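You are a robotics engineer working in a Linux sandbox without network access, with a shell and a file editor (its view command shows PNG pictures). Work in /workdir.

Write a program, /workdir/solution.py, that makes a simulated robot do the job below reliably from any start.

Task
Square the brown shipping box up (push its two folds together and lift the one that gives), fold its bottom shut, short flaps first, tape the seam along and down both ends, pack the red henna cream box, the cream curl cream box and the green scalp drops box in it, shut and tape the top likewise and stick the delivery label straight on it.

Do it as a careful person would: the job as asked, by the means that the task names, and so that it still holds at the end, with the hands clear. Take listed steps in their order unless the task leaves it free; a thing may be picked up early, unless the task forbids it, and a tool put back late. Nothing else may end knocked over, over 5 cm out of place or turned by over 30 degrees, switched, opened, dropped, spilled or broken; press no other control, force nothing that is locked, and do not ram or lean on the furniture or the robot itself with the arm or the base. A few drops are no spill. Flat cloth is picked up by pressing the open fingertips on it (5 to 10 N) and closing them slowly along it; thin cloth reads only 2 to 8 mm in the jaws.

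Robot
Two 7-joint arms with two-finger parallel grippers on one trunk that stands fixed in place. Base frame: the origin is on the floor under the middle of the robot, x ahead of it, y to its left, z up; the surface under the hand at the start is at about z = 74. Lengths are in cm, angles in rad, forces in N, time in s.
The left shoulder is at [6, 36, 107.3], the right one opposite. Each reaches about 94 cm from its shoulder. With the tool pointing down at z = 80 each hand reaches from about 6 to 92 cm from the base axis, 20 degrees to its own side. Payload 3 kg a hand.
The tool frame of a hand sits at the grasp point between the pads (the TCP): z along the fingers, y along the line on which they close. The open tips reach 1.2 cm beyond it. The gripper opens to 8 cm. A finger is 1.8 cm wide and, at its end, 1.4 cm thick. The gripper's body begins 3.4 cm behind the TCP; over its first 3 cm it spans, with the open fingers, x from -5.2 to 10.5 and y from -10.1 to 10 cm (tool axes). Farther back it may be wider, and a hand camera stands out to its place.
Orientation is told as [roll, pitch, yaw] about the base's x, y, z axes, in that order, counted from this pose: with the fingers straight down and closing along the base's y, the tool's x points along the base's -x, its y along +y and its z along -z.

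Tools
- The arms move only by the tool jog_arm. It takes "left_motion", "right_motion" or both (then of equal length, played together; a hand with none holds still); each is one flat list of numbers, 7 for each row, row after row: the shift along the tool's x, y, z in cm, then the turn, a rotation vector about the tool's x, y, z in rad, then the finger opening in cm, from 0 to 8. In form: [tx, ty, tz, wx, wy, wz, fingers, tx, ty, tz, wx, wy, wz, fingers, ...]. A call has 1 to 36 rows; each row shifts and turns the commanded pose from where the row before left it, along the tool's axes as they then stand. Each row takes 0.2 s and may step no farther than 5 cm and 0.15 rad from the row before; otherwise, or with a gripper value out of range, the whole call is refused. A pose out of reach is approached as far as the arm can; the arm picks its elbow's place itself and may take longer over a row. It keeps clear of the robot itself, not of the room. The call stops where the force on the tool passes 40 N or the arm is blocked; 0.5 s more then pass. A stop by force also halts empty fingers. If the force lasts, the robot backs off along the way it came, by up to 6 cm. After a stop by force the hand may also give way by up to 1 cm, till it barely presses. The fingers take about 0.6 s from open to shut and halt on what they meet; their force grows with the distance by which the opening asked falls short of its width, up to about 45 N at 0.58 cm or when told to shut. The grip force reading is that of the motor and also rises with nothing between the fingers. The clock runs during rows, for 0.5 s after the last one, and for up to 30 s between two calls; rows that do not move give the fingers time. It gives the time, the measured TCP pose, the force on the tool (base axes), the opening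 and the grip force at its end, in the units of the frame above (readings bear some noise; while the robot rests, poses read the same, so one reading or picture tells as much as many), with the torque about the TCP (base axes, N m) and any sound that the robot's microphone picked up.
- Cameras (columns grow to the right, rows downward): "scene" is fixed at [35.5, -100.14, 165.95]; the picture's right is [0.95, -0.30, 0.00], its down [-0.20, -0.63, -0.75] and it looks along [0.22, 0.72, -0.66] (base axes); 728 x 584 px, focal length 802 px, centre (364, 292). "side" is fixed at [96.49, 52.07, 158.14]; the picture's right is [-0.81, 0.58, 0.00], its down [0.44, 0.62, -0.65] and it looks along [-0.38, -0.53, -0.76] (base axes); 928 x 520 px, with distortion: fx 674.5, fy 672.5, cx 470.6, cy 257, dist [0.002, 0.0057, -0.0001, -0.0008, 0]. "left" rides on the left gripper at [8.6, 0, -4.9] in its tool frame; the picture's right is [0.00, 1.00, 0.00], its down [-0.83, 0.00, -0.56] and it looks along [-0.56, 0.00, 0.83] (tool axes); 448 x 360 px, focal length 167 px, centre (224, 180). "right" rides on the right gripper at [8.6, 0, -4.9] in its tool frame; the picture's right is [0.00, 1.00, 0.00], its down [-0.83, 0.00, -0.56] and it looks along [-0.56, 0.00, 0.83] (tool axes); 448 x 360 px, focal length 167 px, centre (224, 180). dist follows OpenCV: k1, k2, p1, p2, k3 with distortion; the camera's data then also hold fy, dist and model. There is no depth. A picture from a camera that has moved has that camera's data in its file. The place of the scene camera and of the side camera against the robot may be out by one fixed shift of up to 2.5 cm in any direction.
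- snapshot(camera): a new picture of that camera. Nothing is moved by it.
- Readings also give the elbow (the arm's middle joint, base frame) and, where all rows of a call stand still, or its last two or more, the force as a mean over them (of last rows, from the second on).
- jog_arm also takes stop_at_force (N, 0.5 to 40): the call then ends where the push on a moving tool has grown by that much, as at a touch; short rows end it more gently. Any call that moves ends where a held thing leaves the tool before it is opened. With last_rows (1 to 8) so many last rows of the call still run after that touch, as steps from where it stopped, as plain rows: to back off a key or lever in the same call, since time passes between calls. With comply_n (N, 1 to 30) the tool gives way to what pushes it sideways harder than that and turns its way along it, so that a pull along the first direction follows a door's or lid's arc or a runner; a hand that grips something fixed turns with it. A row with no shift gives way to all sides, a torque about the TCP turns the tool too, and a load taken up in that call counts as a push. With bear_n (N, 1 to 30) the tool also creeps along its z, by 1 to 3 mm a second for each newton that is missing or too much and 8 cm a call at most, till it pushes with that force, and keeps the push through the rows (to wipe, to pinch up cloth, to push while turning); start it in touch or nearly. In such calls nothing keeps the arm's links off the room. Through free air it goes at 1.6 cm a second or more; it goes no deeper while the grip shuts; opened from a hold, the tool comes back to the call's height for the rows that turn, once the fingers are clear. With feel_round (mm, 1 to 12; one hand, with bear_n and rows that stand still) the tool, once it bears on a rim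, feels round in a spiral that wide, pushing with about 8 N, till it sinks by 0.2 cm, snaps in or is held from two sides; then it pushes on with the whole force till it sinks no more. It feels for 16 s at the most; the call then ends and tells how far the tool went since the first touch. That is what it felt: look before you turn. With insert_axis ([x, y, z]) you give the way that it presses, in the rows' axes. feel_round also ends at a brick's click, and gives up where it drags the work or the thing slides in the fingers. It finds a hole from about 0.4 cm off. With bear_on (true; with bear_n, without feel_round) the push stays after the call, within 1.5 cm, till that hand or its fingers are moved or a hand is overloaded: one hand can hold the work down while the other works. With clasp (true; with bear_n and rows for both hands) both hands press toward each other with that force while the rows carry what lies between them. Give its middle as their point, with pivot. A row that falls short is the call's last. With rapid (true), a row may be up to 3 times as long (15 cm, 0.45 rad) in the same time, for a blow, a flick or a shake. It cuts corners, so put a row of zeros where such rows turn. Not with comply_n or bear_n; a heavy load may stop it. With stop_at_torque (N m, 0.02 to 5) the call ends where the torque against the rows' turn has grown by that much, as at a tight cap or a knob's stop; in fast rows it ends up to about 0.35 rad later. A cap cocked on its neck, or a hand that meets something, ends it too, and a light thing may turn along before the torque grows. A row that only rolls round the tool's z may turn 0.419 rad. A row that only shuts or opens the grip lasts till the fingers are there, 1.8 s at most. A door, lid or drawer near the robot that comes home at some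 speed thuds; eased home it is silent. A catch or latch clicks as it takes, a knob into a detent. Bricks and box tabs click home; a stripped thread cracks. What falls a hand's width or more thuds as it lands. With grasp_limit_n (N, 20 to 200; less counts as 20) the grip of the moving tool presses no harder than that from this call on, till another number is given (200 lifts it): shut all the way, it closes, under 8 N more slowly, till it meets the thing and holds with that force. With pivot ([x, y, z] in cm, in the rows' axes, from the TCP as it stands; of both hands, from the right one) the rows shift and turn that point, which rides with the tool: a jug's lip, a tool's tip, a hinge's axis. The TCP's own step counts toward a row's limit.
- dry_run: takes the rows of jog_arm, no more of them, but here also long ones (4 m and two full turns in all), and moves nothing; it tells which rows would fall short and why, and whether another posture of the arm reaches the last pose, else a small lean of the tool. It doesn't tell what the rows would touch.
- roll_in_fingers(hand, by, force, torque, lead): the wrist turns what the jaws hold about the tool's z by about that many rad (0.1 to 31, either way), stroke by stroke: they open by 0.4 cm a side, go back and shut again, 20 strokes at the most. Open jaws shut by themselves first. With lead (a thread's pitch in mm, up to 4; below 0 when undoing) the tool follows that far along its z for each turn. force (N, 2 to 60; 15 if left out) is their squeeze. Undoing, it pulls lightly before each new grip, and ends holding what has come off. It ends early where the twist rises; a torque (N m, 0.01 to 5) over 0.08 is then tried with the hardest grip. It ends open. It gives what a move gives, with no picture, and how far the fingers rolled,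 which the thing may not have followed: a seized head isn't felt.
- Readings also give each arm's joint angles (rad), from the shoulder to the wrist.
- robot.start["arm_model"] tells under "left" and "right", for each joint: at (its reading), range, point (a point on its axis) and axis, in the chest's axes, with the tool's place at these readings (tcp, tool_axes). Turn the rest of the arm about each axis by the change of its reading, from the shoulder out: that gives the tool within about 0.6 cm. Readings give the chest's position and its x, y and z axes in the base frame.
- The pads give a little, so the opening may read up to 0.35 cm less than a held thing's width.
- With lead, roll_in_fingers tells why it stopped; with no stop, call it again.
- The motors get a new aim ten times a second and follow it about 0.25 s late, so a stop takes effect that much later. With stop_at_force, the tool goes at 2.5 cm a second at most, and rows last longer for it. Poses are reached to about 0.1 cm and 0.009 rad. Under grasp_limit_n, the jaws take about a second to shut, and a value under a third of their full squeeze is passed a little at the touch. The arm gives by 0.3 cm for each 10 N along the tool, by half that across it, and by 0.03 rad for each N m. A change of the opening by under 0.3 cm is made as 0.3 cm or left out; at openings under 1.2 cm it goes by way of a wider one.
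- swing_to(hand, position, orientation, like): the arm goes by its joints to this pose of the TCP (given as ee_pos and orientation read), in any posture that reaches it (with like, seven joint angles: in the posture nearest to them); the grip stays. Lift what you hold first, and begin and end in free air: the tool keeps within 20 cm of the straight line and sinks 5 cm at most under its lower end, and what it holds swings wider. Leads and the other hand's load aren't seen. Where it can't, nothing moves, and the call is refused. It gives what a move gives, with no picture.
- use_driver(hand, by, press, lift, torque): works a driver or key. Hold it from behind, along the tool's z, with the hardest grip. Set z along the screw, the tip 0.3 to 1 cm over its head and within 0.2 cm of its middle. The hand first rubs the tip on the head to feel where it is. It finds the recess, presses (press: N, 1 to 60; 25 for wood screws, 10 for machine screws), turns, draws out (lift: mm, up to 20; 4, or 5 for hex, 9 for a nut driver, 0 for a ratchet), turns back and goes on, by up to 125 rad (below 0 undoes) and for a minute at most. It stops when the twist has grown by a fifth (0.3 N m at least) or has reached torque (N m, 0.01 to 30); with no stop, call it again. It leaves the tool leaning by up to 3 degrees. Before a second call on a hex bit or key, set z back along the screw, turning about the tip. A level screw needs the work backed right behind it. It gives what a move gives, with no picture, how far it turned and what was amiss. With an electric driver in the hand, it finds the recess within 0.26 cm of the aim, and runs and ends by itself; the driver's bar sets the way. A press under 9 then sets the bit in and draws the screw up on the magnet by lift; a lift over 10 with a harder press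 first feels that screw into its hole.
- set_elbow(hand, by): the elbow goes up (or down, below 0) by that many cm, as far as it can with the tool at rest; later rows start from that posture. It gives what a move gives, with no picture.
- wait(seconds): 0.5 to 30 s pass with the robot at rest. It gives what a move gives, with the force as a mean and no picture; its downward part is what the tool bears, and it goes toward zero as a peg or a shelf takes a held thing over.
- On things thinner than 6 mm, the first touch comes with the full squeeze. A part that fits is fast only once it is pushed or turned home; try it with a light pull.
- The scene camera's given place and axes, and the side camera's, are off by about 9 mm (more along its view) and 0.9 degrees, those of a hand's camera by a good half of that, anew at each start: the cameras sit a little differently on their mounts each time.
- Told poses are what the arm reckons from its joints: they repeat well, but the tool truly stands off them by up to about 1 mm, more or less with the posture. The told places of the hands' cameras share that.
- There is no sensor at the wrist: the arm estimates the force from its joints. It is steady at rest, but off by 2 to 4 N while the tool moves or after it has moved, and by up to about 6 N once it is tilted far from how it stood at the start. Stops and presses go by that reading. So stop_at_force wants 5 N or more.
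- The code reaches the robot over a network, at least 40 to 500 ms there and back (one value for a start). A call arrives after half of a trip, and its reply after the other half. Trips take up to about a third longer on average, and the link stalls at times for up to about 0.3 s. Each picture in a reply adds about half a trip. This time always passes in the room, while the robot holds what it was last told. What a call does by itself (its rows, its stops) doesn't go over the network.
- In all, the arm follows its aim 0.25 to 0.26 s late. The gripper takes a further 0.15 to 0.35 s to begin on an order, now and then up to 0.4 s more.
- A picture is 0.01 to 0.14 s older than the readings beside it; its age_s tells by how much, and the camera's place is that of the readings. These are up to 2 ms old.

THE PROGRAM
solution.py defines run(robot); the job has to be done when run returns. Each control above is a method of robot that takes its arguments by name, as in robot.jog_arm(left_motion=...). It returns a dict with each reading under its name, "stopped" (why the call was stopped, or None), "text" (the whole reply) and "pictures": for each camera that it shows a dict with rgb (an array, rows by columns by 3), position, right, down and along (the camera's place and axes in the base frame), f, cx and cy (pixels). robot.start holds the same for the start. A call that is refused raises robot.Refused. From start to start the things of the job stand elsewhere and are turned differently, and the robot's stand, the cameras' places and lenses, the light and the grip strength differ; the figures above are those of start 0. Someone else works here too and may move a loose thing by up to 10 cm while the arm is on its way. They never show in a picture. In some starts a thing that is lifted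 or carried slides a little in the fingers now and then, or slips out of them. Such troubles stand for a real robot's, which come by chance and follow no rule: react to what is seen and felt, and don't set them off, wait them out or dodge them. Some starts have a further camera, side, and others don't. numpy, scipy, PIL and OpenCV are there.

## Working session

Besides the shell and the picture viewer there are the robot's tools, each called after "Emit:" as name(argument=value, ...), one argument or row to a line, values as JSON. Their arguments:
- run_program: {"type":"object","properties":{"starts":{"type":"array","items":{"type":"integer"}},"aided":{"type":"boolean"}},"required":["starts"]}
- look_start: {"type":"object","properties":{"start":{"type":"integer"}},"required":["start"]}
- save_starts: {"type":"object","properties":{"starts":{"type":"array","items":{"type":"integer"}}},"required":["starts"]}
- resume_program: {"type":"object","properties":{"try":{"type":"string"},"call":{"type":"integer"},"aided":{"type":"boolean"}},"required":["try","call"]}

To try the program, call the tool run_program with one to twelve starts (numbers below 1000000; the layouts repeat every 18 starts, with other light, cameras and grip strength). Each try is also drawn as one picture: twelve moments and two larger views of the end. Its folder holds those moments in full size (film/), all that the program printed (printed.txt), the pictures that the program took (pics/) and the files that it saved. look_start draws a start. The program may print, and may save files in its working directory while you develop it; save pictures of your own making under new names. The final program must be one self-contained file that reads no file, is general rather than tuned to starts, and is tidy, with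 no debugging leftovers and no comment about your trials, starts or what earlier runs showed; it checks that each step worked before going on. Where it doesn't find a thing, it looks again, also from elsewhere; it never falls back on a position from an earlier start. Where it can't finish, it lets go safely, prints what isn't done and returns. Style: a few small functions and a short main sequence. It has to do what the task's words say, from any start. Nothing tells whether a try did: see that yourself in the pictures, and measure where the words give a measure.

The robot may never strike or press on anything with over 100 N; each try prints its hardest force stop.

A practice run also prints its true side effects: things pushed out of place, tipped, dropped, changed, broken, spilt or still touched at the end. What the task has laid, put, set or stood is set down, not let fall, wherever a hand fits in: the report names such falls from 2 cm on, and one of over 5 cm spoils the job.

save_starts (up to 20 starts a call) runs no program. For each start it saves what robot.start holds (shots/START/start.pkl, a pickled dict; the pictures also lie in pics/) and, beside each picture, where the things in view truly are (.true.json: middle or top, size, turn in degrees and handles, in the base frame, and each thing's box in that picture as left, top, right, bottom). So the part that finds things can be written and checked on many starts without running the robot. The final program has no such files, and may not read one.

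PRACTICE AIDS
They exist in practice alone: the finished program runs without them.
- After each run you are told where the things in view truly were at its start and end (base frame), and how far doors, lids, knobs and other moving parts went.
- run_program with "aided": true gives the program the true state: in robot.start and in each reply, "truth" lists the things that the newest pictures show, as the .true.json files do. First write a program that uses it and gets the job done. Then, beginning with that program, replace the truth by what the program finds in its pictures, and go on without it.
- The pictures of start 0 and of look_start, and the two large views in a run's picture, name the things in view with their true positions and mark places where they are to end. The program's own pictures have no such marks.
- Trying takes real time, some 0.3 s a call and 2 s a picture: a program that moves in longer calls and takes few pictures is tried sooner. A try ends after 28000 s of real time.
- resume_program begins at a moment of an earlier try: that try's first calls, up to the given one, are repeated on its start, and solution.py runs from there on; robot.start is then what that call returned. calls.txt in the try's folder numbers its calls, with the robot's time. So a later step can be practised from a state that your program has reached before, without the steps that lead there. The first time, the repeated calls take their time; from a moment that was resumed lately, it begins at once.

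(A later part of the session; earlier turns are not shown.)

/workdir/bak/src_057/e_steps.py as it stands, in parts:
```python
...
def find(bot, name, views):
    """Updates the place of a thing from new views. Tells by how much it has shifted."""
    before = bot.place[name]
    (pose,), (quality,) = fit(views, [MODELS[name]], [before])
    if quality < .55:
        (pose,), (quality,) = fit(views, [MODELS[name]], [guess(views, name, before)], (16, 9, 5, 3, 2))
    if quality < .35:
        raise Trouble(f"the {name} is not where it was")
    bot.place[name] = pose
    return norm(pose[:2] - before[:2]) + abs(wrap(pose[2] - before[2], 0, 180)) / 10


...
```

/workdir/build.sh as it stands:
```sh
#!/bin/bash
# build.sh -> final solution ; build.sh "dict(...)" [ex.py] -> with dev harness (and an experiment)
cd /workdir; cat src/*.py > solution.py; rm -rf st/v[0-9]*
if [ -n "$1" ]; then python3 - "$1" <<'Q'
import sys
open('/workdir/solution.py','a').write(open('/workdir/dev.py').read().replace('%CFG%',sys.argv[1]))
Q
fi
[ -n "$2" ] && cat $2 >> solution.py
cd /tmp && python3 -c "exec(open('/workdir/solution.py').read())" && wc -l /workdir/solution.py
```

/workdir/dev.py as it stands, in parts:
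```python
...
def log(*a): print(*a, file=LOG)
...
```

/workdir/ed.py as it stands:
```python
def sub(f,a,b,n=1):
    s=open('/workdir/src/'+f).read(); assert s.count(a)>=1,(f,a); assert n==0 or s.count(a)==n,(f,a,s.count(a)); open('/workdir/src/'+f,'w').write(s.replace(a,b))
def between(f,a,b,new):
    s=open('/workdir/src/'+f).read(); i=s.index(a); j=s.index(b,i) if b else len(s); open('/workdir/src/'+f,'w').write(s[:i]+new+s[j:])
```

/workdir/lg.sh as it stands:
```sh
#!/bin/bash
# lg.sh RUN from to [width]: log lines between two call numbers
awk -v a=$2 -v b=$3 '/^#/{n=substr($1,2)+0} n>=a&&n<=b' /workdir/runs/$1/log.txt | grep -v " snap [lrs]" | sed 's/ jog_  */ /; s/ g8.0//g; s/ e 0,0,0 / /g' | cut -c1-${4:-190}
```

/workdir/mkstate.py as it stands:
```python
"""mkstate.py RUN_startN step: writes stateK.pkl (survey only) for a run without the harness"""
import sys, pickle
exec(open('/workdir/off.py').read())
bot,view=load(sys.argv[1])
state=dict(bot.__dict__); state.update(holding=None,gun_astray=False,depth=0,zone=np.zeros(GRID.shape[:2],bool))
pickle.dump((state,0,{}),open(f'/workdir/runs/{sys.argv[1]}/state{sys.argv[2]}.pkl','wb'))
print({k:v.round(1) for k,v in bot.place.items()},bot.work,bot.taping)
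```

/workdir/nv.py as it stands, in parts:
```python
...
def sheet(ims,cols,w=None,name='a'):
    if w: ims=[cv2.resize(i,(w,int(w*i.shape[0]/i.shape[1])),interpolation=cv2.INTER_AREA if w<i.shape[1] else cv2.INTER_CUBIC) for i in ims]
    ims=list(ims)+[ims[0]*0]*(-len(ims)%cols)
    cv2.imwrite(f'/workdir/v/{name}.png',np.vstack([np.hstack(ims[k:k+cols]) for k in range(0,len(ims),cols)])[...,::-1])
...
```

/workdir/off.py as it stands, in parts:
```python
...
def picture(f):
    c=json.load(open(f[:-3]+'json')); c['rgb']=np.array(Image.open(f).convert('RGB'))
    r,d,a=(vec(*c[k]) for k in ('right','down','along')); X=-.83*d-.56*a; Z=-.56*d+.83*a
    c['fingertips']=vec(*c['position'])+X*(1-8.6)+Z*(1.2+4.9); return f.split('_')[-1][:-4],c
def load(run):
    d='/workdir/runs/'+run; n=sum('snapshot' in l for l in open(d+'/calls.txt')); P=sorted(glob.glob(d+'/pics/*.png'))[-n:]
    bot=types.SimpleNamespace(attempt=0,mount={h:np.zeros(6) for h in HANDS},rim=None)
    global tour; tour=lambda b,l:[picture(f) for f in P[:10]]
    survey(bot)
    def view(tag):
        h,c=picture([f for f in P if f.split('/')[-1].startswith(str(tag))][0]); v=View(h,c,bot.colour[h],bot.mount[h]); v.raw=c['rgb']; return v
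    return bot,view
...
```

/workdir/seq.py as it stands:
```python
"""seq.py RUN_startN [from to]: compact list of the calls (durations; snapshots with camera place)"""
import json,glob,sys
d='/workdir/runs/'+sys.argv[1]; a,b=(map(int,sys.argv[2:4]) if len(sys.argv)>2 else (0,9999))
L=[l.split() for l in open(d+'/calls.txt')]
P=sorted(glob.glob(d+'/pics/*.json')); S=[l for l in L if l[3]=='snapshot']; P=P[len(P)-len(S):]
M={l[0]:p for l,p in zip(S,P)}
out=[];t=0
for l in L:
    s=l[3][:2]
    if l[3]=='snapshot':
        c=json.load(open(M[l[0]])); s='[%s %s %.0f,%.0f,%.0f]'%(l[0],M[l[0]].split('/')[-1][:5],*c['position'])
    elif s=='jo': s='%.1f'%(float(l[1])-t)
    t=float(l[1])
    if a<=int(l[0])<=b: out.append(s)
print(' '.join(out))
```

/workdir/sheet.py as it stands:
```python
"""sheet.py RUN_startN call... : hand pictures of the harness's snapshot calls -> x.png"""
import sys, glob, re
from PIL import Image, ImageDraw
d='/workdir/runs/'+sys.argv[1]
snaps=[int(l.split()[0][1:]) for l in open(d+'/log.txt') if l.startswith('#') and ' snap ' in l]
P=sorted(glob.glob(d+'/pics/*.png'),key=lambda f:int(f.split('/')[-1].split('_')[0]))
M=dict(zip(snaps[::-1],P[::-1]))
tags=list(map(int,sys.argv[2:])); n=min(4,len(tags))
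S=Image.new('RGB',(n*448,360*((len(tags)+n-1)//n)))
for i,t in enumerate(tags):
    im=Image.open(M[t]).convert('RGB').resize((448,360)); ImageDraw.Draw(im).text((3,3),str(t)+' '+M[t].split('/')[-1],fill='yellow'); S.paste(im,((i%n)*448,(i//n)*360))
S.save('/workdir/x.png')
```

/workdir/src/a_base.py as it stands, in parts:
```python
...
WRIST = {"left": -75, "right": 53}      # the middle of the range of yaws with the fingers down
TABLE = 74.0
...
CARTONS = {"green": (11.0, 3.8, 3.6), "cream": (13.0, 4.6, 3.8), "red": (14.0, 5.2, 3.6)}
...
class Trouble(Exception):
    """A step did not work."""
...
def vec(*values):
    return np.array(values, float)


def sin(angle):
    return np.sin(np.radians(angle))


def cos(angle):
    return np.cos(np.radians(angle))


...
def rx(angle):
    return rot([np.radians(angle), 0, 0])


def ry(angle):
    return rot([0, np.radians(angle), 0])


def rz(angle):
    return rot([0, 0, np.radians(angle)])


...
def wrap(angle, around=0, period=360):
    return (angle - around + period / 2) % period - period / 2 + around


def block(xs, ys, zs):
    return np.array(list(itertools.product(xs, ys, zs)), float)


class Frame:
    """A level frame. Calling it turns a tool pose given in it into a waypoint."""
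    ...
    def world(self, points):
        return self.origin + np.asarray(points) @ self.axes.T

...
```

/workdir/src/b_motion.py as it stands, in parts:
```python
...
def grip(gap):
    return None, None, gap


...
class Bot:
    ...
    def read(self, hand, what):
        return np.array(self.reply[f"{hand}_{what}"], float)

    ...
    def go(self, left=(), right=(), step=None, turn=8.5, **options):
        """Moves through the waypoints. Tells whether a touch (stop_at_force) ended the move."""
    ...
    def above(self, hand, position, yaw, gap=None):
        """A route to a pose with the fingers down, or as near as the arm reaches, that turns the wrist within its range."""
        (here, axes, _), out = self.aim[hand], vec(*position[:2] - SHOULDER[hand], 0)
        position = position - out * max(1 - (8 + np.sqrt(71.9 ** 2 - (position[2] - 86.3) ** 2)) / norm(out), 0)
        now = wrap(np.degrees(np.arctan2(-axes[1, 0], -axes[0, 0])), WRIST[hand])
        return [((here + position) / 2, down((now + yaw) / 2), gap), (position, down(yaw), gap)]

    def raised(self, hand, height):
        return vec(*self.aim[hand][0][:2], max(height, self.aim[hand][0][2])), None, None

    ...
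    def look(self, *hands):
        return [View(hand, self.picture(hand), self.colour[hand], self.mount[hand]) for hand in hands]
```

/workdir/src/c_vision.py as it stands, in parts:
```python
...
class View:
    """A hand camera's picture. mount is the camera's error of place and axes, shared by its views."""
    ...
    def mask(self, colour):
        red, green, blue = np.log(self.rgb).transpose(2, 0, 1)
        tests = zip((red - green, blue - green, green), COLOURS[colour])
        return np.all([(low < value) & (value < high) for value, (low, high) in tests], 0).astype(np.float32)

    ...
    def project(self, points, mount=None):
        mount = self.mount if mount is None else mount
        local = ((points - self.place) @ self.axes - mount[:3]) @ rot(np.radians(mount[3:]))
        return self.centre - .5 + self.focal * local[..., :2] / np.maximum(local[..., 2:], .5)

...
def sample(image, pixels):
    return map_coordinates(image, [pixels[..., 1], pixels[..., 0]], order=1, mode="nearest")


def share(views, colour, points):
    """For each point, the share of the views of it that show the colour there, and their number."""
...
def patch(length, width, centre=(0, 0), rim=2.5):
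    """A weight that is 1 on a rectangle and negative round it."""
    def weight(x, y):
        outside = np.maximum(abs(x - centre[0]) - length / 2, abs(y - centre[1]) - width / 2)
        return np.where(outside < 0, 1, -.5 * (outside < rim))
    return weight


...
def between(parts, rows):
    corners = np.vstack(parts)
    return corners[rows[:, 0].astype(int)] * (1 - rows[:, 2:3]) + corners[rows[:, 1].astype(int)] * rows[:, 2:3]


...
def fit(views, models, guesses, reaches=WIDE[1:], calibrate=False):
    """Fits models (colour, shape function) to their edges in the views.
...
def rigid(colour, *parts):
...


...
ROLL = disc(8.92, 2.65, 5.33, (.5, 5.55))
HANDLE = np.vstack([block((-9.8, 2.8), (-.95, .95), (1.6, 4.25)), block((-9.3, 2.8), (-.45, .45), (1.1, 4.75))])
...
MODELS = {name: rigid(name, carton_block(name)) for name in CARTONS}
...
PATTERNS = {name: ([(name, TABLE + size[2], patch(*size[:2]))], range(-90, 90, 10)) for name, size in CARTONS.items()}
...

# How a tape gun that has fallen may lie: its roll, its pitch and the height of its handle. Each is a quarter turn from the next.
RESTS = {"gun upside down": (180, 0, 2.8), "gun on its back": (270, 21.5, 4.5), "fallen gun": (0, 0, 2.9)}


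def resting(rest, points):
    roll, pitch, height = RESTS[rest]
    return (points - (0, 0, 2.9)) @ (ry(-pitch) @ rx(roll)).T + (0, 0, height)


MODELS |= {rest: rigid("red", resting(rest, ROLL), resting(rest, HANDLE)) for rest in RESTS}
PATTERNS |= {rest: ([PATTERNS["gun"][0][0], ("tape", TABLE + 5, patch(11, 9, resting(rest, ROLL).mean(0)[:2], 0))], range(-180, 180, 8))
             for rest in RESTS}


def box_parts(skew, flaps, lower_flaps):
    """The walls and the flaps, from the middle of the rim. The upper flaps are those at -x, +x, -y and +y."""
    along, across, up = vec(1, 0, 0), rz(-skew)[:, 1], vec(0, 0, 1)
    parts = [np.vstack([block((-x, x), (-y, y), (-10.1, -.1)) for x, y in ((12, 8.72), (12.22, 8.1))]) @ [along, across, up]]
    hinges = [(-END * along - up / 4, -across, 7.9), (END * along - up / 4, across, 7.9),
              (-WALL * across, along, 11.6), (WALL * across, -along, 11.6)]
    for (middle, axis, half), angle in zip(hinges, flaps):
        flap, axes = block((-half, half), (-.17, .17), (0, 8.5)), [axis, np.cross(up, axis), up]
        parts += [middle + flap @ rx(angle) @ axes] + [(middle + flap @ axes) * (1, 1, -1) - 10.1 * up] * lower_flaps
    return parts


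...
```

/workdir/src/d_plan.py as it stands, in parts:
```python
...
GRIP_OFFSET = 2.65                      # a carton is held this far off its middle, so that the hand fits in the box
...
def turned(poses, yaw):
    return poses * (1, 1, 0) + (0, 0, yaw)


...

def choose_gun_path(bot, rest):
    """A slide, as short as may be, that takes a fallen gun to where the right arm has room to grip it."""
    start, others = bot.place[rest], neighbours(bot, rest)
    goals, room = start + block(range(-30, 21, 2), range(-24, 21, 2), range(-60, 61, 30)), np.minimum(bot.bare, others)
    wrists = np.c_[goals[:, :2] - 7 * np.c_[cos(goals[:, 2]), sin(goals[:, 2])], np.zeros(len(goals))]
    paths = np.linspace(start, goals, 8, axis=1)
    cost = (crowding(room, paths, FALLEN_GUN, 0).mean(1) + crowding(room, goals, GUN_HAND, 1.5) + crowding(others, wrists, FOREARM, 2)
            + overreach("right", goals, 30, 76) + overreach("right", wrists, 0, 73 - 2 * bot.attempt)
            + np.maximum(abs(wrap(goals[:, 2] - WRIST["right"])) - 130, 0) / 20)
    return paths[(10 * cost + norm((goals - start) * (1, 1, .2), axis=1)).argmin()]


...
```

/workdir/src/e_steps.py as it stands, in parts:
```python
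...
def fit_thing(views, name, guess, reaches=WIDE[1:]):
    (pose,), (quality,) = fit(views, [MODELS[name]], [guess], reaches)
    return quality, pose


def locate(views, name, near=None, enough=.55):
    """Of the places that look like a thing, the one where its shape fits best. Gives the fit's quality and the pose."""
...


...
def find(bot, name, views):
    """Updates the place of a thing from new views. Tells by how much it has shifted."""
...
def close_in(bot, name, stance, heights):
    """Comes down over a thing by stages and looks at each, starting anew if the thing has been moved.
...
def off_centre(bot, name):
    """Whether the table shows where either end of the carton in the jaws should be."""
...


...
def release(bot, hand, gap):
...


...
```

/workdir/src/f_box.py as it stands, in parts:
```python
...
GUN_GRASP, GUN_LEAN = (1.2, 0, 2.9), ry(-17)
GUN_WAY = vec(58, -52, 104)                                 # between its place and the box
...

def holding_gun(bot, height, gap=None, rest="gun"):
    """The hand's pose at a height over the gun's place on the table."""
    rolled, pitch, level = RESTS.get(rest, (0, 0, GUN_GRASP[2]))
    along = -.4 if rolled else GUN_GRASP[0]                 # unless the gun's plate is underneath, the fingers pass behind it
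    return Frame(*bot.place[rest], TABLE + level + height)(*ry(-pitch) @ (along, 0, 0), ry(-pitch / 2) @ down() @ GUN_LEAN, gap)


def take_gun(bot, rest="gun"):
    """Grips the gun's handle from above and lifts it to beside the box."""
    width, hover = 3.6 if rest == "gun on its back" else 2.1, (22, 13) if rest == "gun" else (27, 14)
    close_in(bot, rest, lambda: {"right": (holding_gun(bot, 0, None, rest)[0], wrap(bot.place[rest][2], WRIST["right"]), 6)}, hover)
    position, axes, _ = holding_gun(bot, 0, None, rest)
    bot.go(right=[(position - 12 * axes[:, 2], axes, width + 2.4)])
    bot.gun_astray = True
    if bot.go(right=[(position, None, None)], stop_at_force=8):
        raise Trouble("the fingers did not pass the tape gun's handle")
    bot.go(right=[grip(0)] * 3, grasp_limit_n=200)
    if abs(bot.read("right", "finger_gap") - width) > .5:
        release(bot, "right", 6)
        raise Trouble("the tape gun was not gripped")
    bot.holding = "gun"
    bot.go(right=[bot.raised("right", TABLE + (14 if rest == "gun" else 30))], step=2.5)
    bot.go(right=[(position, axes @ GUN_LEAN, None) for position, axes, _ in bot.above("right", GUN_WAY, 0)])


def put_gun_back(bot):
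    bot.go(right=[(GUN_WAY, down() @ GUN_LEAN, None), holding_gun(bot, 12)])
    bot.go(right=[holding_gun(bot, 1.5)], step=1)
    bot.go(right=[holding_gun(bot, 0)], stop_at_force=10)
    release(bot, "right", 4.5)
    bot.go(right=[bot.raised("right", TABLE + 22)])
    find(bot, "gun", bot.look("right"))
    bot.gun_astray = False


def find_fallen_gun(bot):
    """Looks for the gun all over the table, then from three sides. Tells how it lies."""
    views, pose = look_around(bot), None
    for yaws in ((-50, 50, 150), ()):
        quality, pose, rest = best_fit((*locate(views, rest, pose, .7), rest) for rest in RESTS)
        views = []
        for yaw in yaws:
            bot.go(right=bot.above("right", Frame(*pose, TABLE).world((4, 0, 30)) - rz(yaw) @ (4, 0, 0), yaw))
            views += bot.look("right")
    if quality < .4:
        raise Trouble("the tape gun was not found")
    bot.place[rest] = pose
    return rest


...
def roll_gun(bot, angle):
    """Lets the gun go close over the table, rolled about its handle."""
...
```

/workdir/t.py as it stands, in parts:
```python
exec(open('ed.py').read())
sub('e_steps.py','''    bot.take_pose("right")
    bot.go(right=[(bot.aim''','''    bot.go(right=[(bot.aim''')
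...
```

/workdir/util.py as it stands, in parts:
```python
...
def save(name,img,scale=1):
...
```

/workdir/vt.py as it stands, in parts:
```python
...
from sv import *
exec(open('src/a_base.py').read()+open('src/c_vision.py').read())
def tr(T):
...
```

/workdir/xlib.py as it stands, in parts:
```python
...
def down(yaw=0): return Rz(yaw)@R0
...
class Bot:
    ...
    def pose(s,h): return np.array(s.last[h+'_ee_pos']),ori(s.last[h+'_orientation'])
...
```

```bash
cd /workdir && ./lg.sh 109_start216 746 790 150 | grep -v "q0.[012]" | head -50; python3 sheet.py 109_start216 577 579 747 749 751 754 756 $(grep "^#\(7[6-9][0-9]\).*find_fallen.*snap" runs/109_start216/log.txt | head -3 | awk '{print substr($1,2)}')
```

```text
#746 find_fallen_gun:1156 |r 52.4,-23.2,103.9 e 0.1,-0.1,-0.1 F 1,-1,-1
#748 find_fallen_gun:1156 |r 52.4,-29.3,103.9 e 0,0,-0.1 F 1,2,0
#750 find_fallen_gun:1156 |r 58.5,-28.3,103.9 e 0,-0.1,-0.1 F 0,1,-2
    fit gun upside down 51.2,-27.7,22.6 q0.45  t0.0
#752 close_in:769 |r 58.4,-28.3,103.9 e 0,-0.1,-0.1 F -0,1,-2
#753 close_in:772 |r 60.5,-26.8,103.1 e 0,-0.1,-0.1 F -1,0,1 g1.9
    fit gun upside down 51.2,-27.9,24.2 q0.46  t0.0
    fit gun upside down 51.2,-27.9,24.1 q0.47  t0.0
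    fit gun upside down 51.2,-27.9,24.4 q0.45  t0.0
#755 close_in:772 |r 60.5,-26.8,93.1 e 0.1,-0.2,-0.1 F 0,2,-1 g1.9
    fit gun upside down 51.2,-28.0,24.3 q0.61  t0.0
#757 slide:793 |r 60.3,-27.1,81.1 e -0.1,-0.3,-0.1 F 0,0,1 g1.9
#758 slide:794 |r 60.4,-27.1,81.0 e 0,-0.3,1.1 F 0,1,0 g1.9 !! stopped in row 7 (right hand): F changed by as much as was asked
#759 slide:796 |r 60.4,-27.1,81.0 F -2,-1,10 g1.9
#760 slide:799 |r 64.0,-45.4,81.0 e 0.2,0.1,0 F -1,6,10 g1.9 || W=88 lb=97 rb=98 B 57.7,-21.6,87.6 y32 t90
#761 slide:801 |r 63.9,-45.4,102.5 e 0.1,0.1,-0.5 F 0,1,-2 g1.9
    fit gun upside down 55.3,-41.6,-5.0 q0.58  t0.0
#763 close_in:769 |r 63.9,-45.5,103.7 e 0,0,-0.1 F -1,1,-2 g1.9
#764 close_in:772 |r 54.9,-41.5,103.7 e 0,0,-0.1 F 1,1,-1 g6.0
    fit gun upside down 55.7,-41.4,-6.4 q0.67  t0.0
#766 close_in:772 |r 55.3,-41.3,90.8 F 0,1,-1 g6.0
    fit gun upside down 55.2,-41.2,-5.8 q0.87  t0.0
#768 take_gun:1126 |r 51.4,-40.9,88.2 e 0.1,0,-0.1 F 1,2,0 g4.5
#769 take_gun:1128 |r 54.9,-41.2,76.9 e 0.1,0,0.1 F 1,2,0 g4.5
#770 take_gun:1130 |r 54.9,-41.2,76.8 e 0.1,-0.1,0 F 2,2,0 g2.2/37
#771 take_gun:1135 |r 54.8,-41.2,104.0 e -0.1,0,0 F 0,2,-7 g2.2/37 T0.02 H -5.93,-1.69,0.14 t177
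#772 take_gun:1136 |r 58.0,-52.0,104.0 F 0,3,-5 g2.2/37 T-0.09 H -5.95,-1.75,0.09 t177
#773 roll_gun:1177 |r 48.0,-50.1,87.1 e 0,-0.1,0.1 F 3,-3,-6 g2.2/37 T0.09 H -5.88,-1.81,0.18 t100
#774 roll_gun:1178 |r 48.0,-50.0,83.2 e 0,0,2.7 F 2,-3,-4 g2.2/36 T0.23 !! stopped in row 13 (right hand): F changed by as much as was asked H -5.97,-
#775 roll_gun:1179 |r 48.0,-50.0,83.2 F 2,-4,-1
#776 roll_gun:1180 |r 47.9,-48.1,108.1 e -0.1,-0.1,0.1 F 0,1,-4 || W=88 lb=97 rb=98 B 57.7,-21.6,87.6 y32 t90
#777 tour:664 |l 48.0,25.0,114.1 e 0,0,0.1 F -2,-2,0 |r 47.9,-48.1,114.0 e -0.1,-0.1,0 F 0,1,-1
#780 tour:664 |l 54.0,12.0,107.0 F -1,-1,0 |r 60.0,-30.1,107.1 e 0,-0.1,0.1 F -1,-1,-2
#783 tour:664 |l 62.0,2.9,112.0 e 0,-0.1,0 F -1,-1,1 |r 62.0,-40.2,112.1 e 0,-0.2,0.1 F 0,2,-1
#786 tour:664 |l 60.0,11.9,106.0 e 0,-0.1,0 F -3,-2,0 |r 60.0,-42.2,106.1 e 0,-0.2,0.1 F 2,1,-1
#789 tour:664 |l 56.0,7.9,104.0 e 0,-0.1,0 F -2,-2,2 |r 58.0,-33.1,104.1 e 0,-0.1,0.1 F 2,1,0
```

View /workdir/x.png

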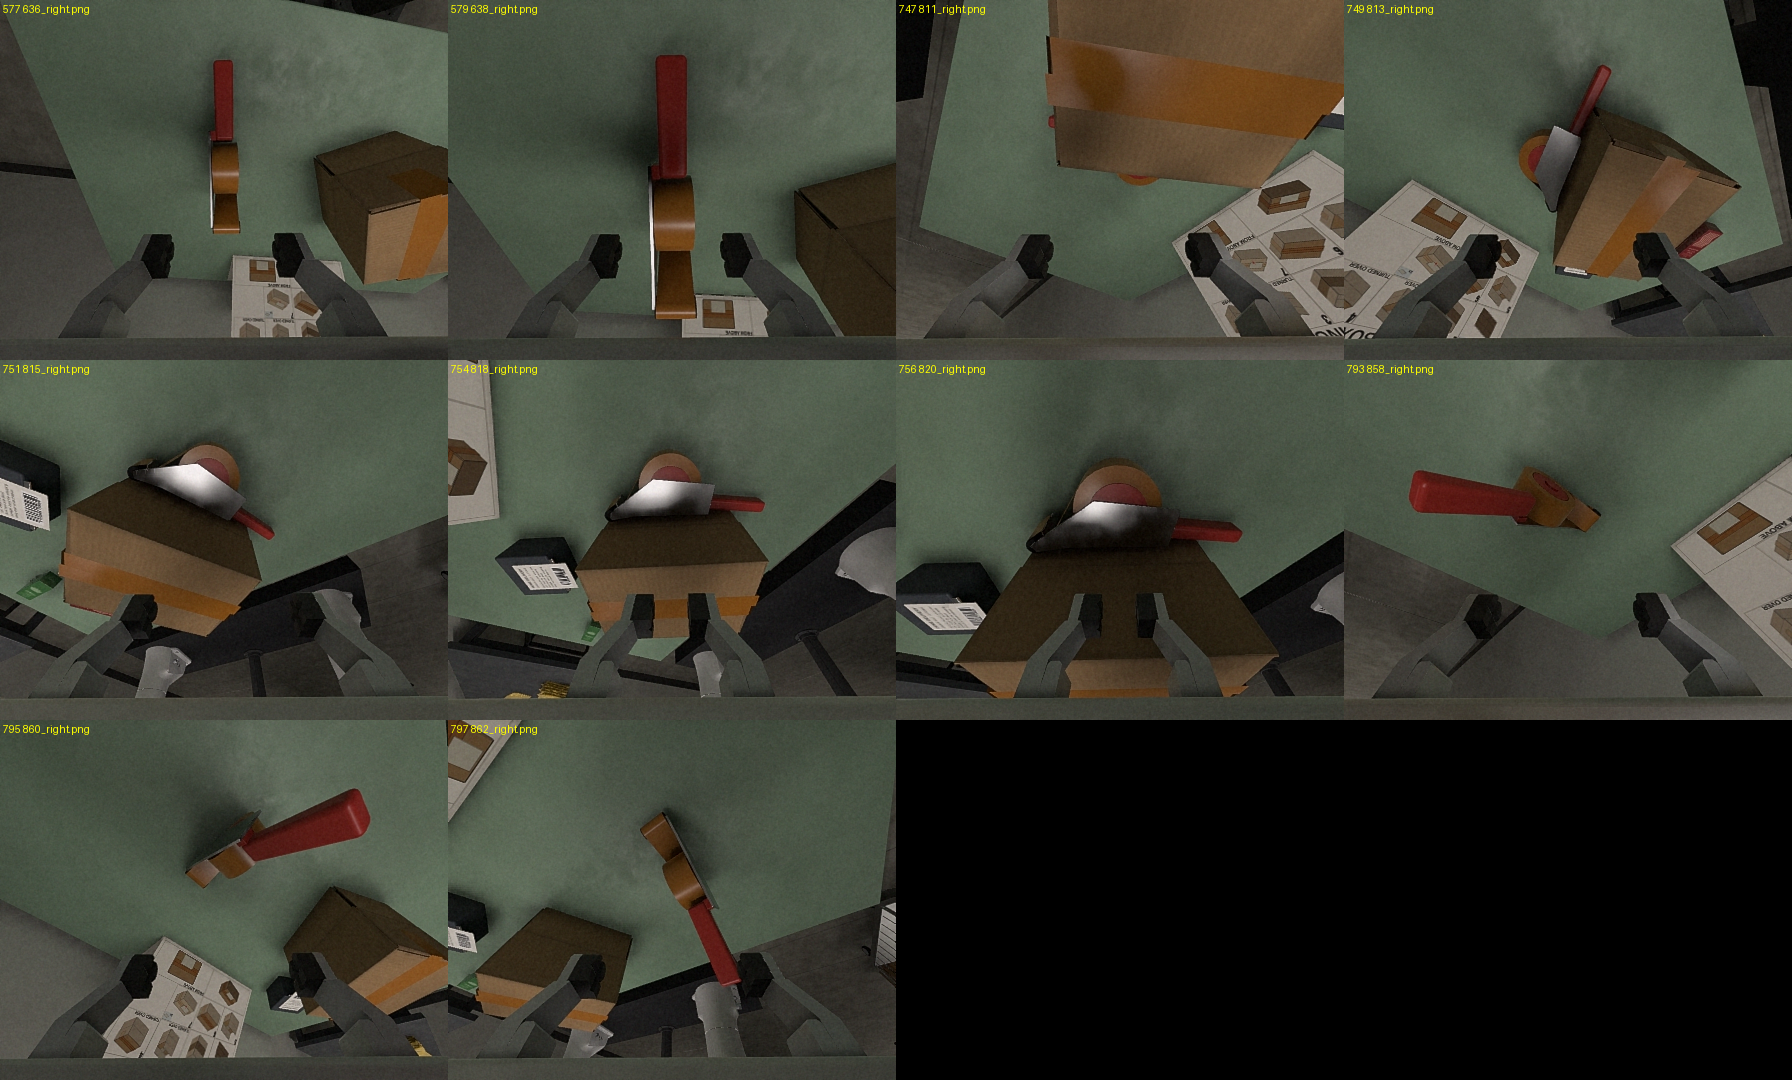

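```bash
cd /workdir
cp ex.py ex_stress.py
python3 - <<'E'
exec(open('ed.py').read())
between('c_vision.py','# How a tape gun that has fallen may lie','def box_parts','''# How a tape gun that has fallen may lie: its roll, its pitch and the height of its handle.
RESTS = {"fallen gun": (0, 0, 2.9), "gun upside down": (180, 0, 2.8), "gun on its back": (270, 21.5, 4.5),
         "gun on its nose": (270, -48.6, 13.8), "gun on its belly": (90, 7.5, 2.2)}


def resting(rest, points):
    roll, pitch, height = RESTS[rest]
    return (points - (0, 0, 2.9)) @ (ry(-pitch) @ rx(roll)).T + (0, 0, height)


def rest_pattern(rest):
    handle, roll = (resting(rest, part).mean(0) for part in (HANDLE, ROLL))
    return [("red", TABLE + handle[2] + 1.3, patch(12 * cos(RESTS[rest][1]), 2.8, handle[:2], 2)),
            ("tape", TABLE + roll[2] + 2, patch(11, 9, roll[:2], 0))], range(-180, 180, 8)


MODELS |= {rest: rigid("red", resting(rest, ROLL), resting(rest, HANDLE)) for rest in RESTS}
PATTERNS |= {rest: rest_pattern(rest) for rest in RESTS}


''')
sub('e_steps.py','''    (pose,), (quality,) = fit(views, [MODELS[name]], [guess], reaches)
    return quality, pose
''','''    (pose,), (quality,) = fit(views, [MODELS[name]], [guess], reaches)
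    if name in RESTS and share(views, "red", Frame(*pose, TABLE).world(resting(name, block(range(-9, 0), (0,), (2.9,)))))[0].mean() < .25:
        quality /= 4                        # the end of the tape has been taken for the handle
    return quality, pose
''')
E
cat > tgun.py <<'E'
"""tgun.py RUN_startN state.pkl: offline classification of all find_fallen_gun rounds"""
import sys,pickle
exec(open('/workdir/off.py').read())
d='/workdir/runs/'+sys.argv[1]; st=pickle.load(open(sys.argv[2],'rb'))[0]
L=[l.split() for l in open(d+'/log.txt') if l.startswith('#') and ' snap ' in l]
P=sorted(glob.glob(d+'/pics/*.png'),key=lambda f:int(f.split('/')[-1].split('_')[0]))[-len(L):]
def V(f):
    h,c=picture(f); v=View(h,c,st['colour'][h],st['mount'][h]); v.raw=c['rgb']; return v
k=0; last=None; seen=0
while k<len(L):
    if L[k][1].startswith('tour') and k+12<len(L) and L[k+10][1].startswith('find_fallen'):
        tourv=[V(f) for f in P[k:k+10]]; near=[V(f) for f in P[k+10:k+13]]
        a=[(*locate(tourv,r,None,.7),r) for r in RESTS]; pose=max(a,key=lambda x:x[0])[1]
        b=[(*locate(near,r,pose,.7),r) for r in RESTS]; last=max(b,key=lambda x:x[0])
        print('\n'+L[k][0],' '.join('%.2f'%x[0] for x in a),pose.round(0),'|',' '.join('%.2f'%x[0] for x in b),last[2][-6:],last[1].round(1),end=' ')
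        k+=13; bot=types.SimpleNamespace(place={last[2]:last[1]}); seen=0
        continue
    if last and L[k][1].startswith('close_in') and seen<2:
        seen+=1
        try: print('>%.1f'%find(bot,last[2],[V(P[k])]),'q%.2f'%fit_thing([V(P[k])],last[2],bot.place[last[2]])[0],end=' ')
        except Trouble as e: print('>X',end=' ')
    k+=1
E
time python3 tgun.py 109_start216 runs/107_start216/state6.pkl
```

```text
#161 0.49 0.59 0.38 0.03 0.30 [  79.  -49. -143.] | 0.25 0.57 0.22 0.04 0.24 e down [  79.   -48.7 -144.3] >0.2 q0.60 >0.3 q0.58 
#207 0.23 0.24 0.62 0.12 0.45 [ 42. -54.  13.] | 0.25 0.27 0.71 0.10 0.44 s back [ 41.6 -53.9  12.5] >0.2 q0.72 >0.3 q0.52 
#250 0.78 0.40 0.25 0.07 0.24 [ 48. -50.   3.] | 0.85 0.40 0.30 0.04 0.28 en gun [ 48.1 -50.    2.9] >0.1 q0.92 >0.1 q0.75 
#309 0.47 0.62 0.44 0.06 0.34 [  83.  -36. -109.] | 0.48 0.59 0.28 0.04 0.23 e down [  82.8  -36.2 -111.2] >0.4 q0.57 >0.3 q0.58 
#355 0.21 0.22 0.63 0.39 0.45 [ 40. -54.  13.] | 0.22 0.26 0.70 0.09 0.39 s back [ 40.1 -53.9  12.2] >0.2 q0.65 >0.4 q0.55 
#390 0.77 0.38 0.27 0.14 0.25 [ 47. -50.   8.] | 0.87 0.33 0.29 0.21 0.31 en gun [ 47.2 -49.6   8.1] >0.1 q0.92 >0.2 q0.73 
#446 0.81 0.54 0.28 0.05 0.28 [ 46. -52.  -7.] | 0.86 0.42 0.31 0.21 0.24 en gun [ 46.1 -51.6  -7.5] >0.2 q0.92 >0.1 q0.81 
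#501 0.37 0.61 0.45 0.03 0.40 [ 87. -25. -91.] | 0.35 0.62 0.17 0.02 0.17 e down [ 87.  -25.4 -94.3] >0.3 q0.48 >0.2 q0.58 
#547 0.26 0.23 0.65 0.32 0.42 [ 42. -54.   9.] | 0.23 0.28 0.71 0.14 0.41 s back [ 42.3 -53.8   8.4] >0.3 q0.70 >0.4 q0.52 
#594 0.25 0.25 0.64 0.33 0.44 [ 42. -54.   9.] | 0.23 0.27 0.72 0.10 0.41 s back [ 42.3 -53.8   8.4] >0.2 q0.61 >0.3 q0.53 
#641 0.25 0.23 0.64 0.33 0.43 [ 42. -54.   9.] | 0.26 0.28 0.73 0.12 0.41 s back [ 42.3 -53.8   8.4] >0.1 q0.70 >0.3 q0.56 
#676 0.80 0.39 0.25 0.13 0.27 [ 47. -52.   1.] | 0.85 0.40 0.28 0.20 0.26 en gun [ 47.3 -51.6   0.9] >0.1 q0.91 >0.2 q0.80 
#732 0.24 0.34 0.19 0.03 0.16 [ 51. -28.  24.] | 0.24 0.45 0.21 0.03 0.21 e down [ 51.2 -27.7  22.6] >0.4 q0.45 >0.2 q0.60 
#778 0.23 0.15 0.19 0.72 0.31 [ 54. -52.   3.] | 0.18 0.14 0.17 0.71 0.14 s nose [ 53.8 -51.9   1.8] 
#804 0.22 0.42 0.20 0.70 0.31 [ 54. -52.   3.] | 0.16 0.13 0.15 0.74 0.13 s nose [ 53.8 -51.9   1.9] 
#830 0.21 0.14 0.20 0.71 0.28 [ 54. -52.   3.] | 0.14 0.13 0.16 0.72 0.14 s nose [ 53.8 -51.9   1.8] 
#856 0.21 0.31 0.18 0.68 0.28 [ 54. -52.   3.] | 0.16 0.17 0.21 0.74 0.14 s nose [ 53.8 -51.9   1.8] 
#882 0.15 0.13 0.20 0.72 0.38 [ 54. -52.   3.] | 0.15 0.14 0.15 0.74 0.15 s nose [ 53.8 -51.9   1.8] 
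#908 0.22 0.14 0.20 0.70 0.34 [ 54. -52.   3.] | 0.16 0.17 0.15 0.73 0.16 s nose [ 53.8 -51.9   1.7] 
#934 0.24 0.20 0.21 0.67 0.30 [ 54. -52.   3.] | 0.18 0.18 0.21 0.73 0.14 s nose [ 53.8 -51.9   2. ] 
#960 0.23 0.38 0.24 0.71 0.33 [ 54. -52.   3.] | 0.01 0.02 0.02 0.04 0.04  belly [  58.2  -52.8 -178.8] 
real	2m58.265s
user	2m57.515s
sys	0m0.224s
```

```bash
cd /workdir && python3 - <<'E'
exec(open('ed.py').read())
between('f_box.py','def holding_gun','def put_gun_back','''def holding_gun(bot, height, gap=None, rest="gun"):
    """The hand's pose at a height over the gun's place on the table."""
    rolled, pitch, level = RESTS.get(rest, RESTS["fallen gun"])
    along = -.4 if rolled else GUN_GRASP[0]                 # unless the gun's plate is underneath, the fingers pass behind it
    return Frame(*bot.place[rest], TABLE + level + height)(*ry(-pitch) @ (along, 0, 0), ry(-gun_hand_lean(rest)) @ down(), gap)


def take_gun(bot, rest="gun"):
    """Grips the gun's handle from above and lifts it to beside the box."""
    on_edge = rest in RESTS and RESTS[rest][0] % 180
    width, hover = 3.6 if on_edge else 2.1, (22, 13) if rest == "gun" else (27, 14)
    close_in(bot, rest, lambda: {"right": (holding_gun(bot, 0, None, rest)[0], wrap(bot.place[rest][2], WRIST["right"]), 6)}, hover)
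    position, axes, _ = holding_gun(bot, 0, None, rest)
    bot.go(right=[(position - 12 * axes[:, 2], axes, width + 2.4)])
    bot.gun_astray = True
    if bot.go(right=[(position, None, None)], stop_at_force=8):
        raise Trouble("the fingers did not pass the tape gun's handle")
    bot.go(right=[grip(0)] * 3, grasp_limit_n=200)
    if abs(bot.read("right", "finger_gap") - width) > .5:
        release(bot, "right", 6)
        raise Trouble("the tape gun was not gripped")
    bot.holding = "gun"
    bot.go(right=[bot.raised("right", TABLE + (14 if rest == "gun" else 30))], step=2.5)
    bot.go(right=[(position, axes @ GUN_LEAN, None) for position, axes, _ in bot.above("right", GUN_WAY, 0)])


''')
sub('f_box.py','    if quality < .4:\n        raise Trouble("the tape gun was not found")','    if quality < .35:\n        raise Trouble("the tape gun was not found")')
sub('d_plan.py','def choose_gun_path(bot, rest):','''def gun_hand_lean(rest):
    """How far the hand that grips the gun leans toward the handle's end."""
    pitch = RESTS[rest][1] if rest in RESTS else 0
    return 17 + min(pitch, pitch / 2)


def choose_gun_path(bot, rest):''')
sub('d_plan.py','''    wrists = np.c_[goals[:, :2] - 7 * np.c_[cos(goals[:, 2]), sin(goals[:, 2])], np.zeros(len(goals))]
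''','''    wrists = turned(goals, 0) - 24 * sin(gun_hand_lean(rest)) * np.c_[cos(goals[:, 2]), sin(goals[:, 2]), np.zeros(len(goals))]
''')
E
python3 - <<'E'
exec(''.join(open(f).read() for f in sorted(__import__('glob').glob('/workdir/src/*.py'))))
print(np.allclose(ry(-21.5/2)@down()@GUN_LEAN, ry(-gun_hand_lean("gun on its back"))@down()), np.allclose(down()@GUN_LEAN, ry(-17)@down()))
E
cat runs/107_start217/printed.txt; python3 seq.py 107_start217 0 420 | tr ' ' '\n' | tr '\n' ' ' | grep -o "\[[0-9]* [0-9]*_l [-0-9]*,[-0-9]*,8[0-3]\]" | tr '\n' ' '
```

```text
True True
Trouble with making room: the green carton is not gripped where it should be
Trouble with making room: the green carton is not gripped where it should be
Trouble with making room: the green carton is not gripped where it should be
Trouble with packing the green carton: the green carton is not gripped where it should be
Trouble with packing the green carton: the green carton is not gripped where it should be
Trouble with packing the green carton: the green carton is not gripped where it should be
Trouble with packing the green carton: the green carton is not gripped where it should be
[25 031_l 46,15,82] [55 068_l 46,15,82] [93 113_l 42,24,82] [123 148_l 57,3,82] [140 167_l 35,-1,82] [322 367_l 42,24,82] [359 406_l 42,24,82] [396 444_l 42,24,82] 
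```

```bash
cd /workdir && cat > toff.py <<'E'
import sys
exec(open('/workdir/off.py').read())
bot,view=load('107_start217')
S=Image.new('RGB',(4*448,2*360))
for i,t in enumerate(['031','113','148','367']):
    v=view(t); v.limit[1]=len(v.rgb)-4
    X=-.83*v.axes[:,1]-.56*v.axes[:,2]; Z=-.56*v.axes[:,1]+.83*v.axes[:,2]; tcp=v.place-8.6*X+4.9*Z
    yaw=np.degrees(np.arctan2(-X[1],-X[0])); name='green' if t in('031','113','367') else 'cream'
    pose=vec(*(tcp-rz(yaw)@(GRIP_OFFSET,0,0))[:2],yaw); length,_,height=CARTONS[name]
    ends = block((1 - length / 2, length / 2 - 1), np.linspace(-1.2, 1.2, 9), (height,))
    px=v.project(Frame(*pose,TABLE).world(ends)); im=Image.fromarray(v.raw); D=ImageDraw.Draw(im)
    for x,y in px: D.ellipse((x-1,y-1,x+1,y+1),fill='yellow')
    S.paste(im,(i*448,0)); S.paste(Image.fromarray((v.mask('table')*255).astype(np.uint8)),(i*448,360))
    r,g,b=np.log(v.rgb).transpose(2,0,1)
    print(t,name,[np.round([np.median(sample(c,px[k*9:k*9+9])) for c in (r-g,b-g,g)],2) for k in (0,1)])
S.save('x.png')
E
python3 toff.py
```

```text
031 green [array([-0.25, -0.29, -0.51], dtype=float32), array([ 0.06,  0.01, -0.88], dtype=float32)]
113 green [array([-0.27, -0.31, -0.65], dtype=float32), array([ 0.05, -0.01, -0.98], dtype=float32)]
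148 cream [array([ 0.5 ,  0.06, -0.55], dtype=float32), array([ 0.33,  0.09, -0.94], dtype=float32)]
367 green [array([-0.03, -0.09, -0.34], dtype=float32), array([ 0.03, -0.03, -0.95], dtype=float32)]
```

View /workdir/x.png

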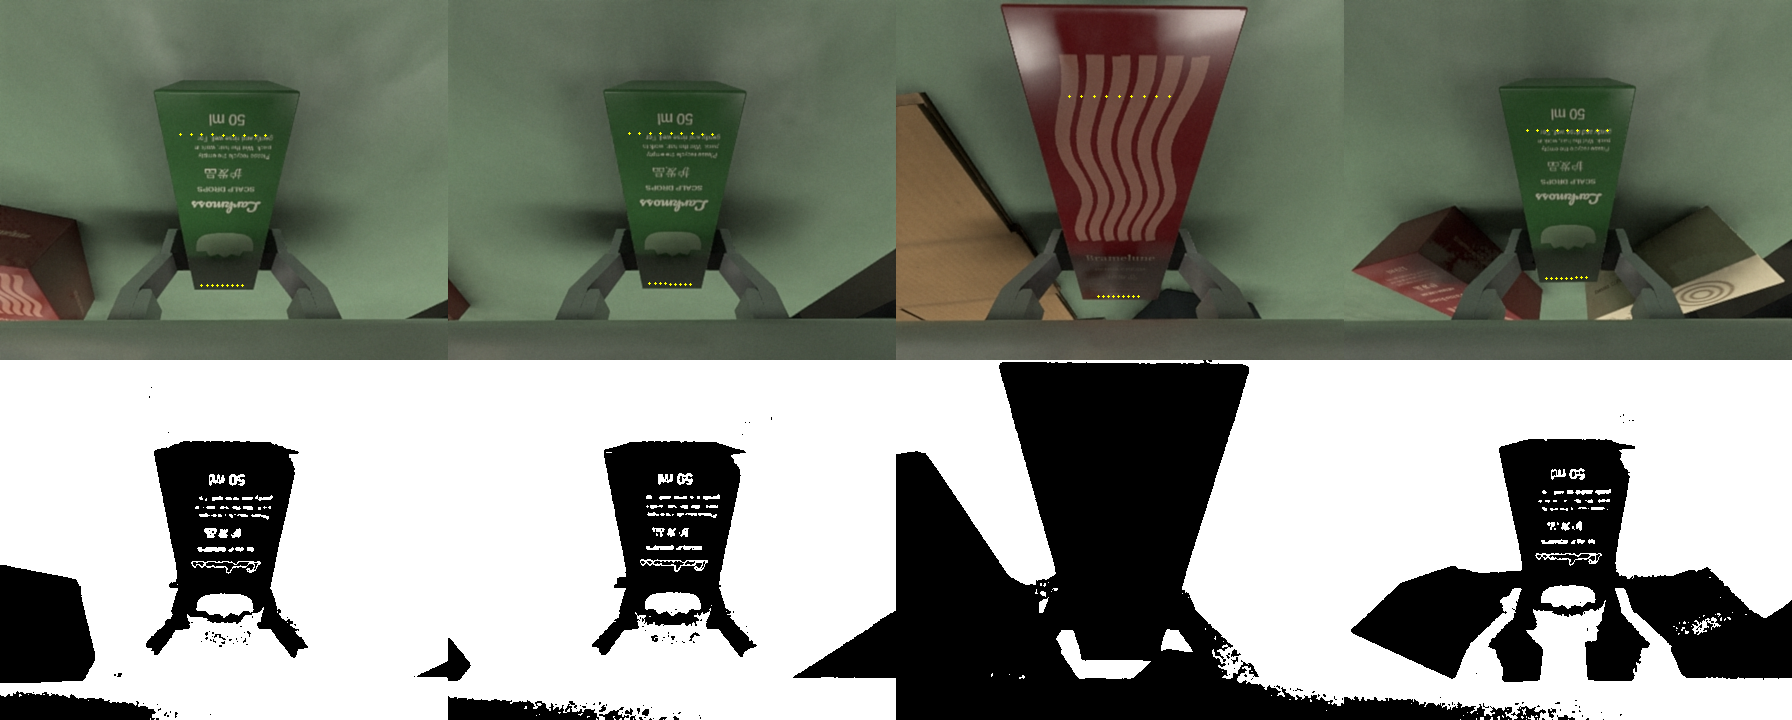

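```bash
cd /workdir && python3 - <<'E'
exec(open('ed.py').read())
between('e_steps.py','def off_centre','def pick','''def off_centre(bot, name):
    """Whether the carton in the jaws sits too far off for the box: the lit table then shows where one of its ends should be."""
    (length, _, height), (view,) = CARTONS[name], bot.look("left")
    end = block(np.linspace(length - 8.1, length / 2 - .5, 3), np.linspace(-1.2, 1.2, 9), (height,))
    pixels = view.project(Frame(*bot.place[name], TABLE).world([end, end * (-1, 1, 1)]))
    return sample(view.mask("table") * (view.rgb[..., 1] > .55), pixels).mean(1).max() > .8


''')
E
cat > toff.py <<'E'
import sys
exec(open('/workdir/off.py').read())
for run in sys.argv[1:]:
    bot,view=load(run); bot.place0=dict(bot.place)
    for f in sorted(glob.glob(f'/workdir/runs/{run}/pics/*_left.json')):
        c=json.load(open(f))
        if not 81<c['position'][2]<82.6: continue
        v=view(f.split('/')[-1][:3]); bot.look=lambda h:[v]
        X=-.83*v.axes[:,1]-.56*v.axes[:,2]; Z=-.56*v.axes[:,1]+.83*v.axes[:,2]; tcp=v.place-8.6*X+4.9*Z
        yaw=np.degrees(np.arctan2(-X[1],-X[0])); pose=vec(*(tcp-rz(yaw)@(GRIP_OFFSET,0,0))[:2],yaw)
        name=max(CARTONS,key=lambda n:v.mask(n)[100:200,190:260].mean())
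        out=''
        for s in np.arange(-4,4.1,.5):
            bot.place[name]=pose+rz(yaw)@(s,0,0); out+='X' if off_centre(bot,name) else '.' if s else '0'
        print(run[-3:],f.split('/')[-1][:3],name[:3],out,end=' | ')
    print()
E
python3 toff.py 107_start212 107_start213 107_start214 107_start215 107_start216 107_start217
```

```text
212 030 cre XXXXX...0..XXXXXX | 212 051 red ........0.XXXXXXX | 212 262 gre XXXXXX..0....XXXX | 212 288 cre XXXXXX..0........ | 212 315 red XXXXXX..0.X...... | 
213 030 cre XXXXX...0........ | 213 050 red XXXXXX..0.XXXX... | 213 268 gre XXX.....0........ | 213 294 cre XXXXX...0..XXXXXX | 213 321 red XXXXXX..0.XXXXXXX | 
214 030 cre XXXXX...0........ | 214 051 red ........0.XXXXX.. | 214 272 gre XXX.....0....XXXX | 214 298 cre XXXXX...0..XXXXXX | 214 325 red ........0..XXXXXX | 
215 030 red ........0........ | 215 252 gre XXX.....0........ | 215 278 cre XXXXXX..0........ | 215 304 red XXXXXXX.0.XXXXXXX | 
216 031 red ........0........ | 
217 031 gre XXX.....0....XXXX | 217 068 gre XXX.....0...XXXXX | 217 113 gre XXX.....0....XXXX | 217 148 red XXXXXX..0.XXXXX.. | 217 167 cre XXXXX...0..XXXXXX | 217 367 gre XXX.....0...XXXXX | 217 406 gre XXX.....0...XXXXX | 217 444 gre XXX.....0....XXXX | 217 483 gre XXX.....0....XXXX | 217 546 cre XXXXX...0..XXXXXX | 217 571 red XXXXXX..0.XXXXXXX | 
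```

```bash
cd /workdir && python3 - <<'E'
exec(open('ed.py').read())
between('e_steps.py','def off_centre','def pick','''def off_centre(bot, name):
    """Whether the carton in the jaws sits too far off for the box: the table then shows where one of its ends should be."""
    (length, _, height), (view,) = CARTONS[name], bot.look("left")
    end = block(np.linspace(length - 8.1, length / 2 - .5, 3), np.linspace(-1.2, 1.2, 9), (height,))
    pixels = view.project(Frame(*bot.place[name], TABLE).world([end, end * (-1, 1, 1)]))
    shaded = (name == "green") & (view.rgb[..., 1] < .55)       # in the shade this carton has the table's colour
    return sample(view.mask("table") * ~shaded, pixels).mean(1).max() > .8


''')
E
python3 toff.py 107_start212 107_start213 107_start214 107_start215 107_start216 107_start217; ./build.sh "dict(last=6, src='107', drops=5, seed=1, at=(6,159,'bot.place.pop(\"flat\"); bot.place[\"box\"]=vec(54.5,-17.4,32,0,90,90,90,90); bot.rim=ON_FLAPS; bot.gun_astray=True; bot.place[\"red\"]=vec(46.2,25,30)'))" ex.py
```

```text
212 030 cre XXXXX...0..XXXXXX | 212 051 red ........0.XXXXXXX | 212 262 gre XXXXXX..0....XXXX | 212 288 cre XXXXXX..0........ | 212 315 red XXXXXX..0.X...... | 
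213 030 cre XXXXX...0........ | 213 050 red XXXXXX..0.XXXXX.. | 213 268 gre XXX.....0........ | 213 294 cre XXXXX...0..XXXXXX | 213 321 red XXXXXX..0.XXXXXXX | 
214 030 cre XXXXX...0........ | 214 051 red ........0.XXXXXXX | 214 272 gre XXX.....0....XXXX | 214 298 cre XXXXX...0..XXXXXX | 214 325 red ........0..XXXXXX | 
215 030 red ........0........ | 215 252 gre XXX.....0........ | 215 278 cre XXXXXX..0........ | 215 304 red XXXXXXX.0.XXXXXXX | 
216 031 red .....X..0........ | 
217 031 gre XXX.....0....XXXX | 217 068 gre XXX.....0...XXXXX | 217 113 gre XXX.....0....XXXX | 217 148 red XXXXXX..0.XXXXX.. | 217 167 cre XXXXX...0..XXXXXX | 217 367 gre XXX.....0...XXXXX | 217 406 gre XXX.....0...XXXXX | 217 444 gre XXX.....0....XXXX | 217 483 gre XXX.....0....XXXX | 217 546 cre XXXXX...0..XXXXXX | 217 571 red XXXXXX..0.XXXXXXX | 
1604 /workdir/solution.py
```

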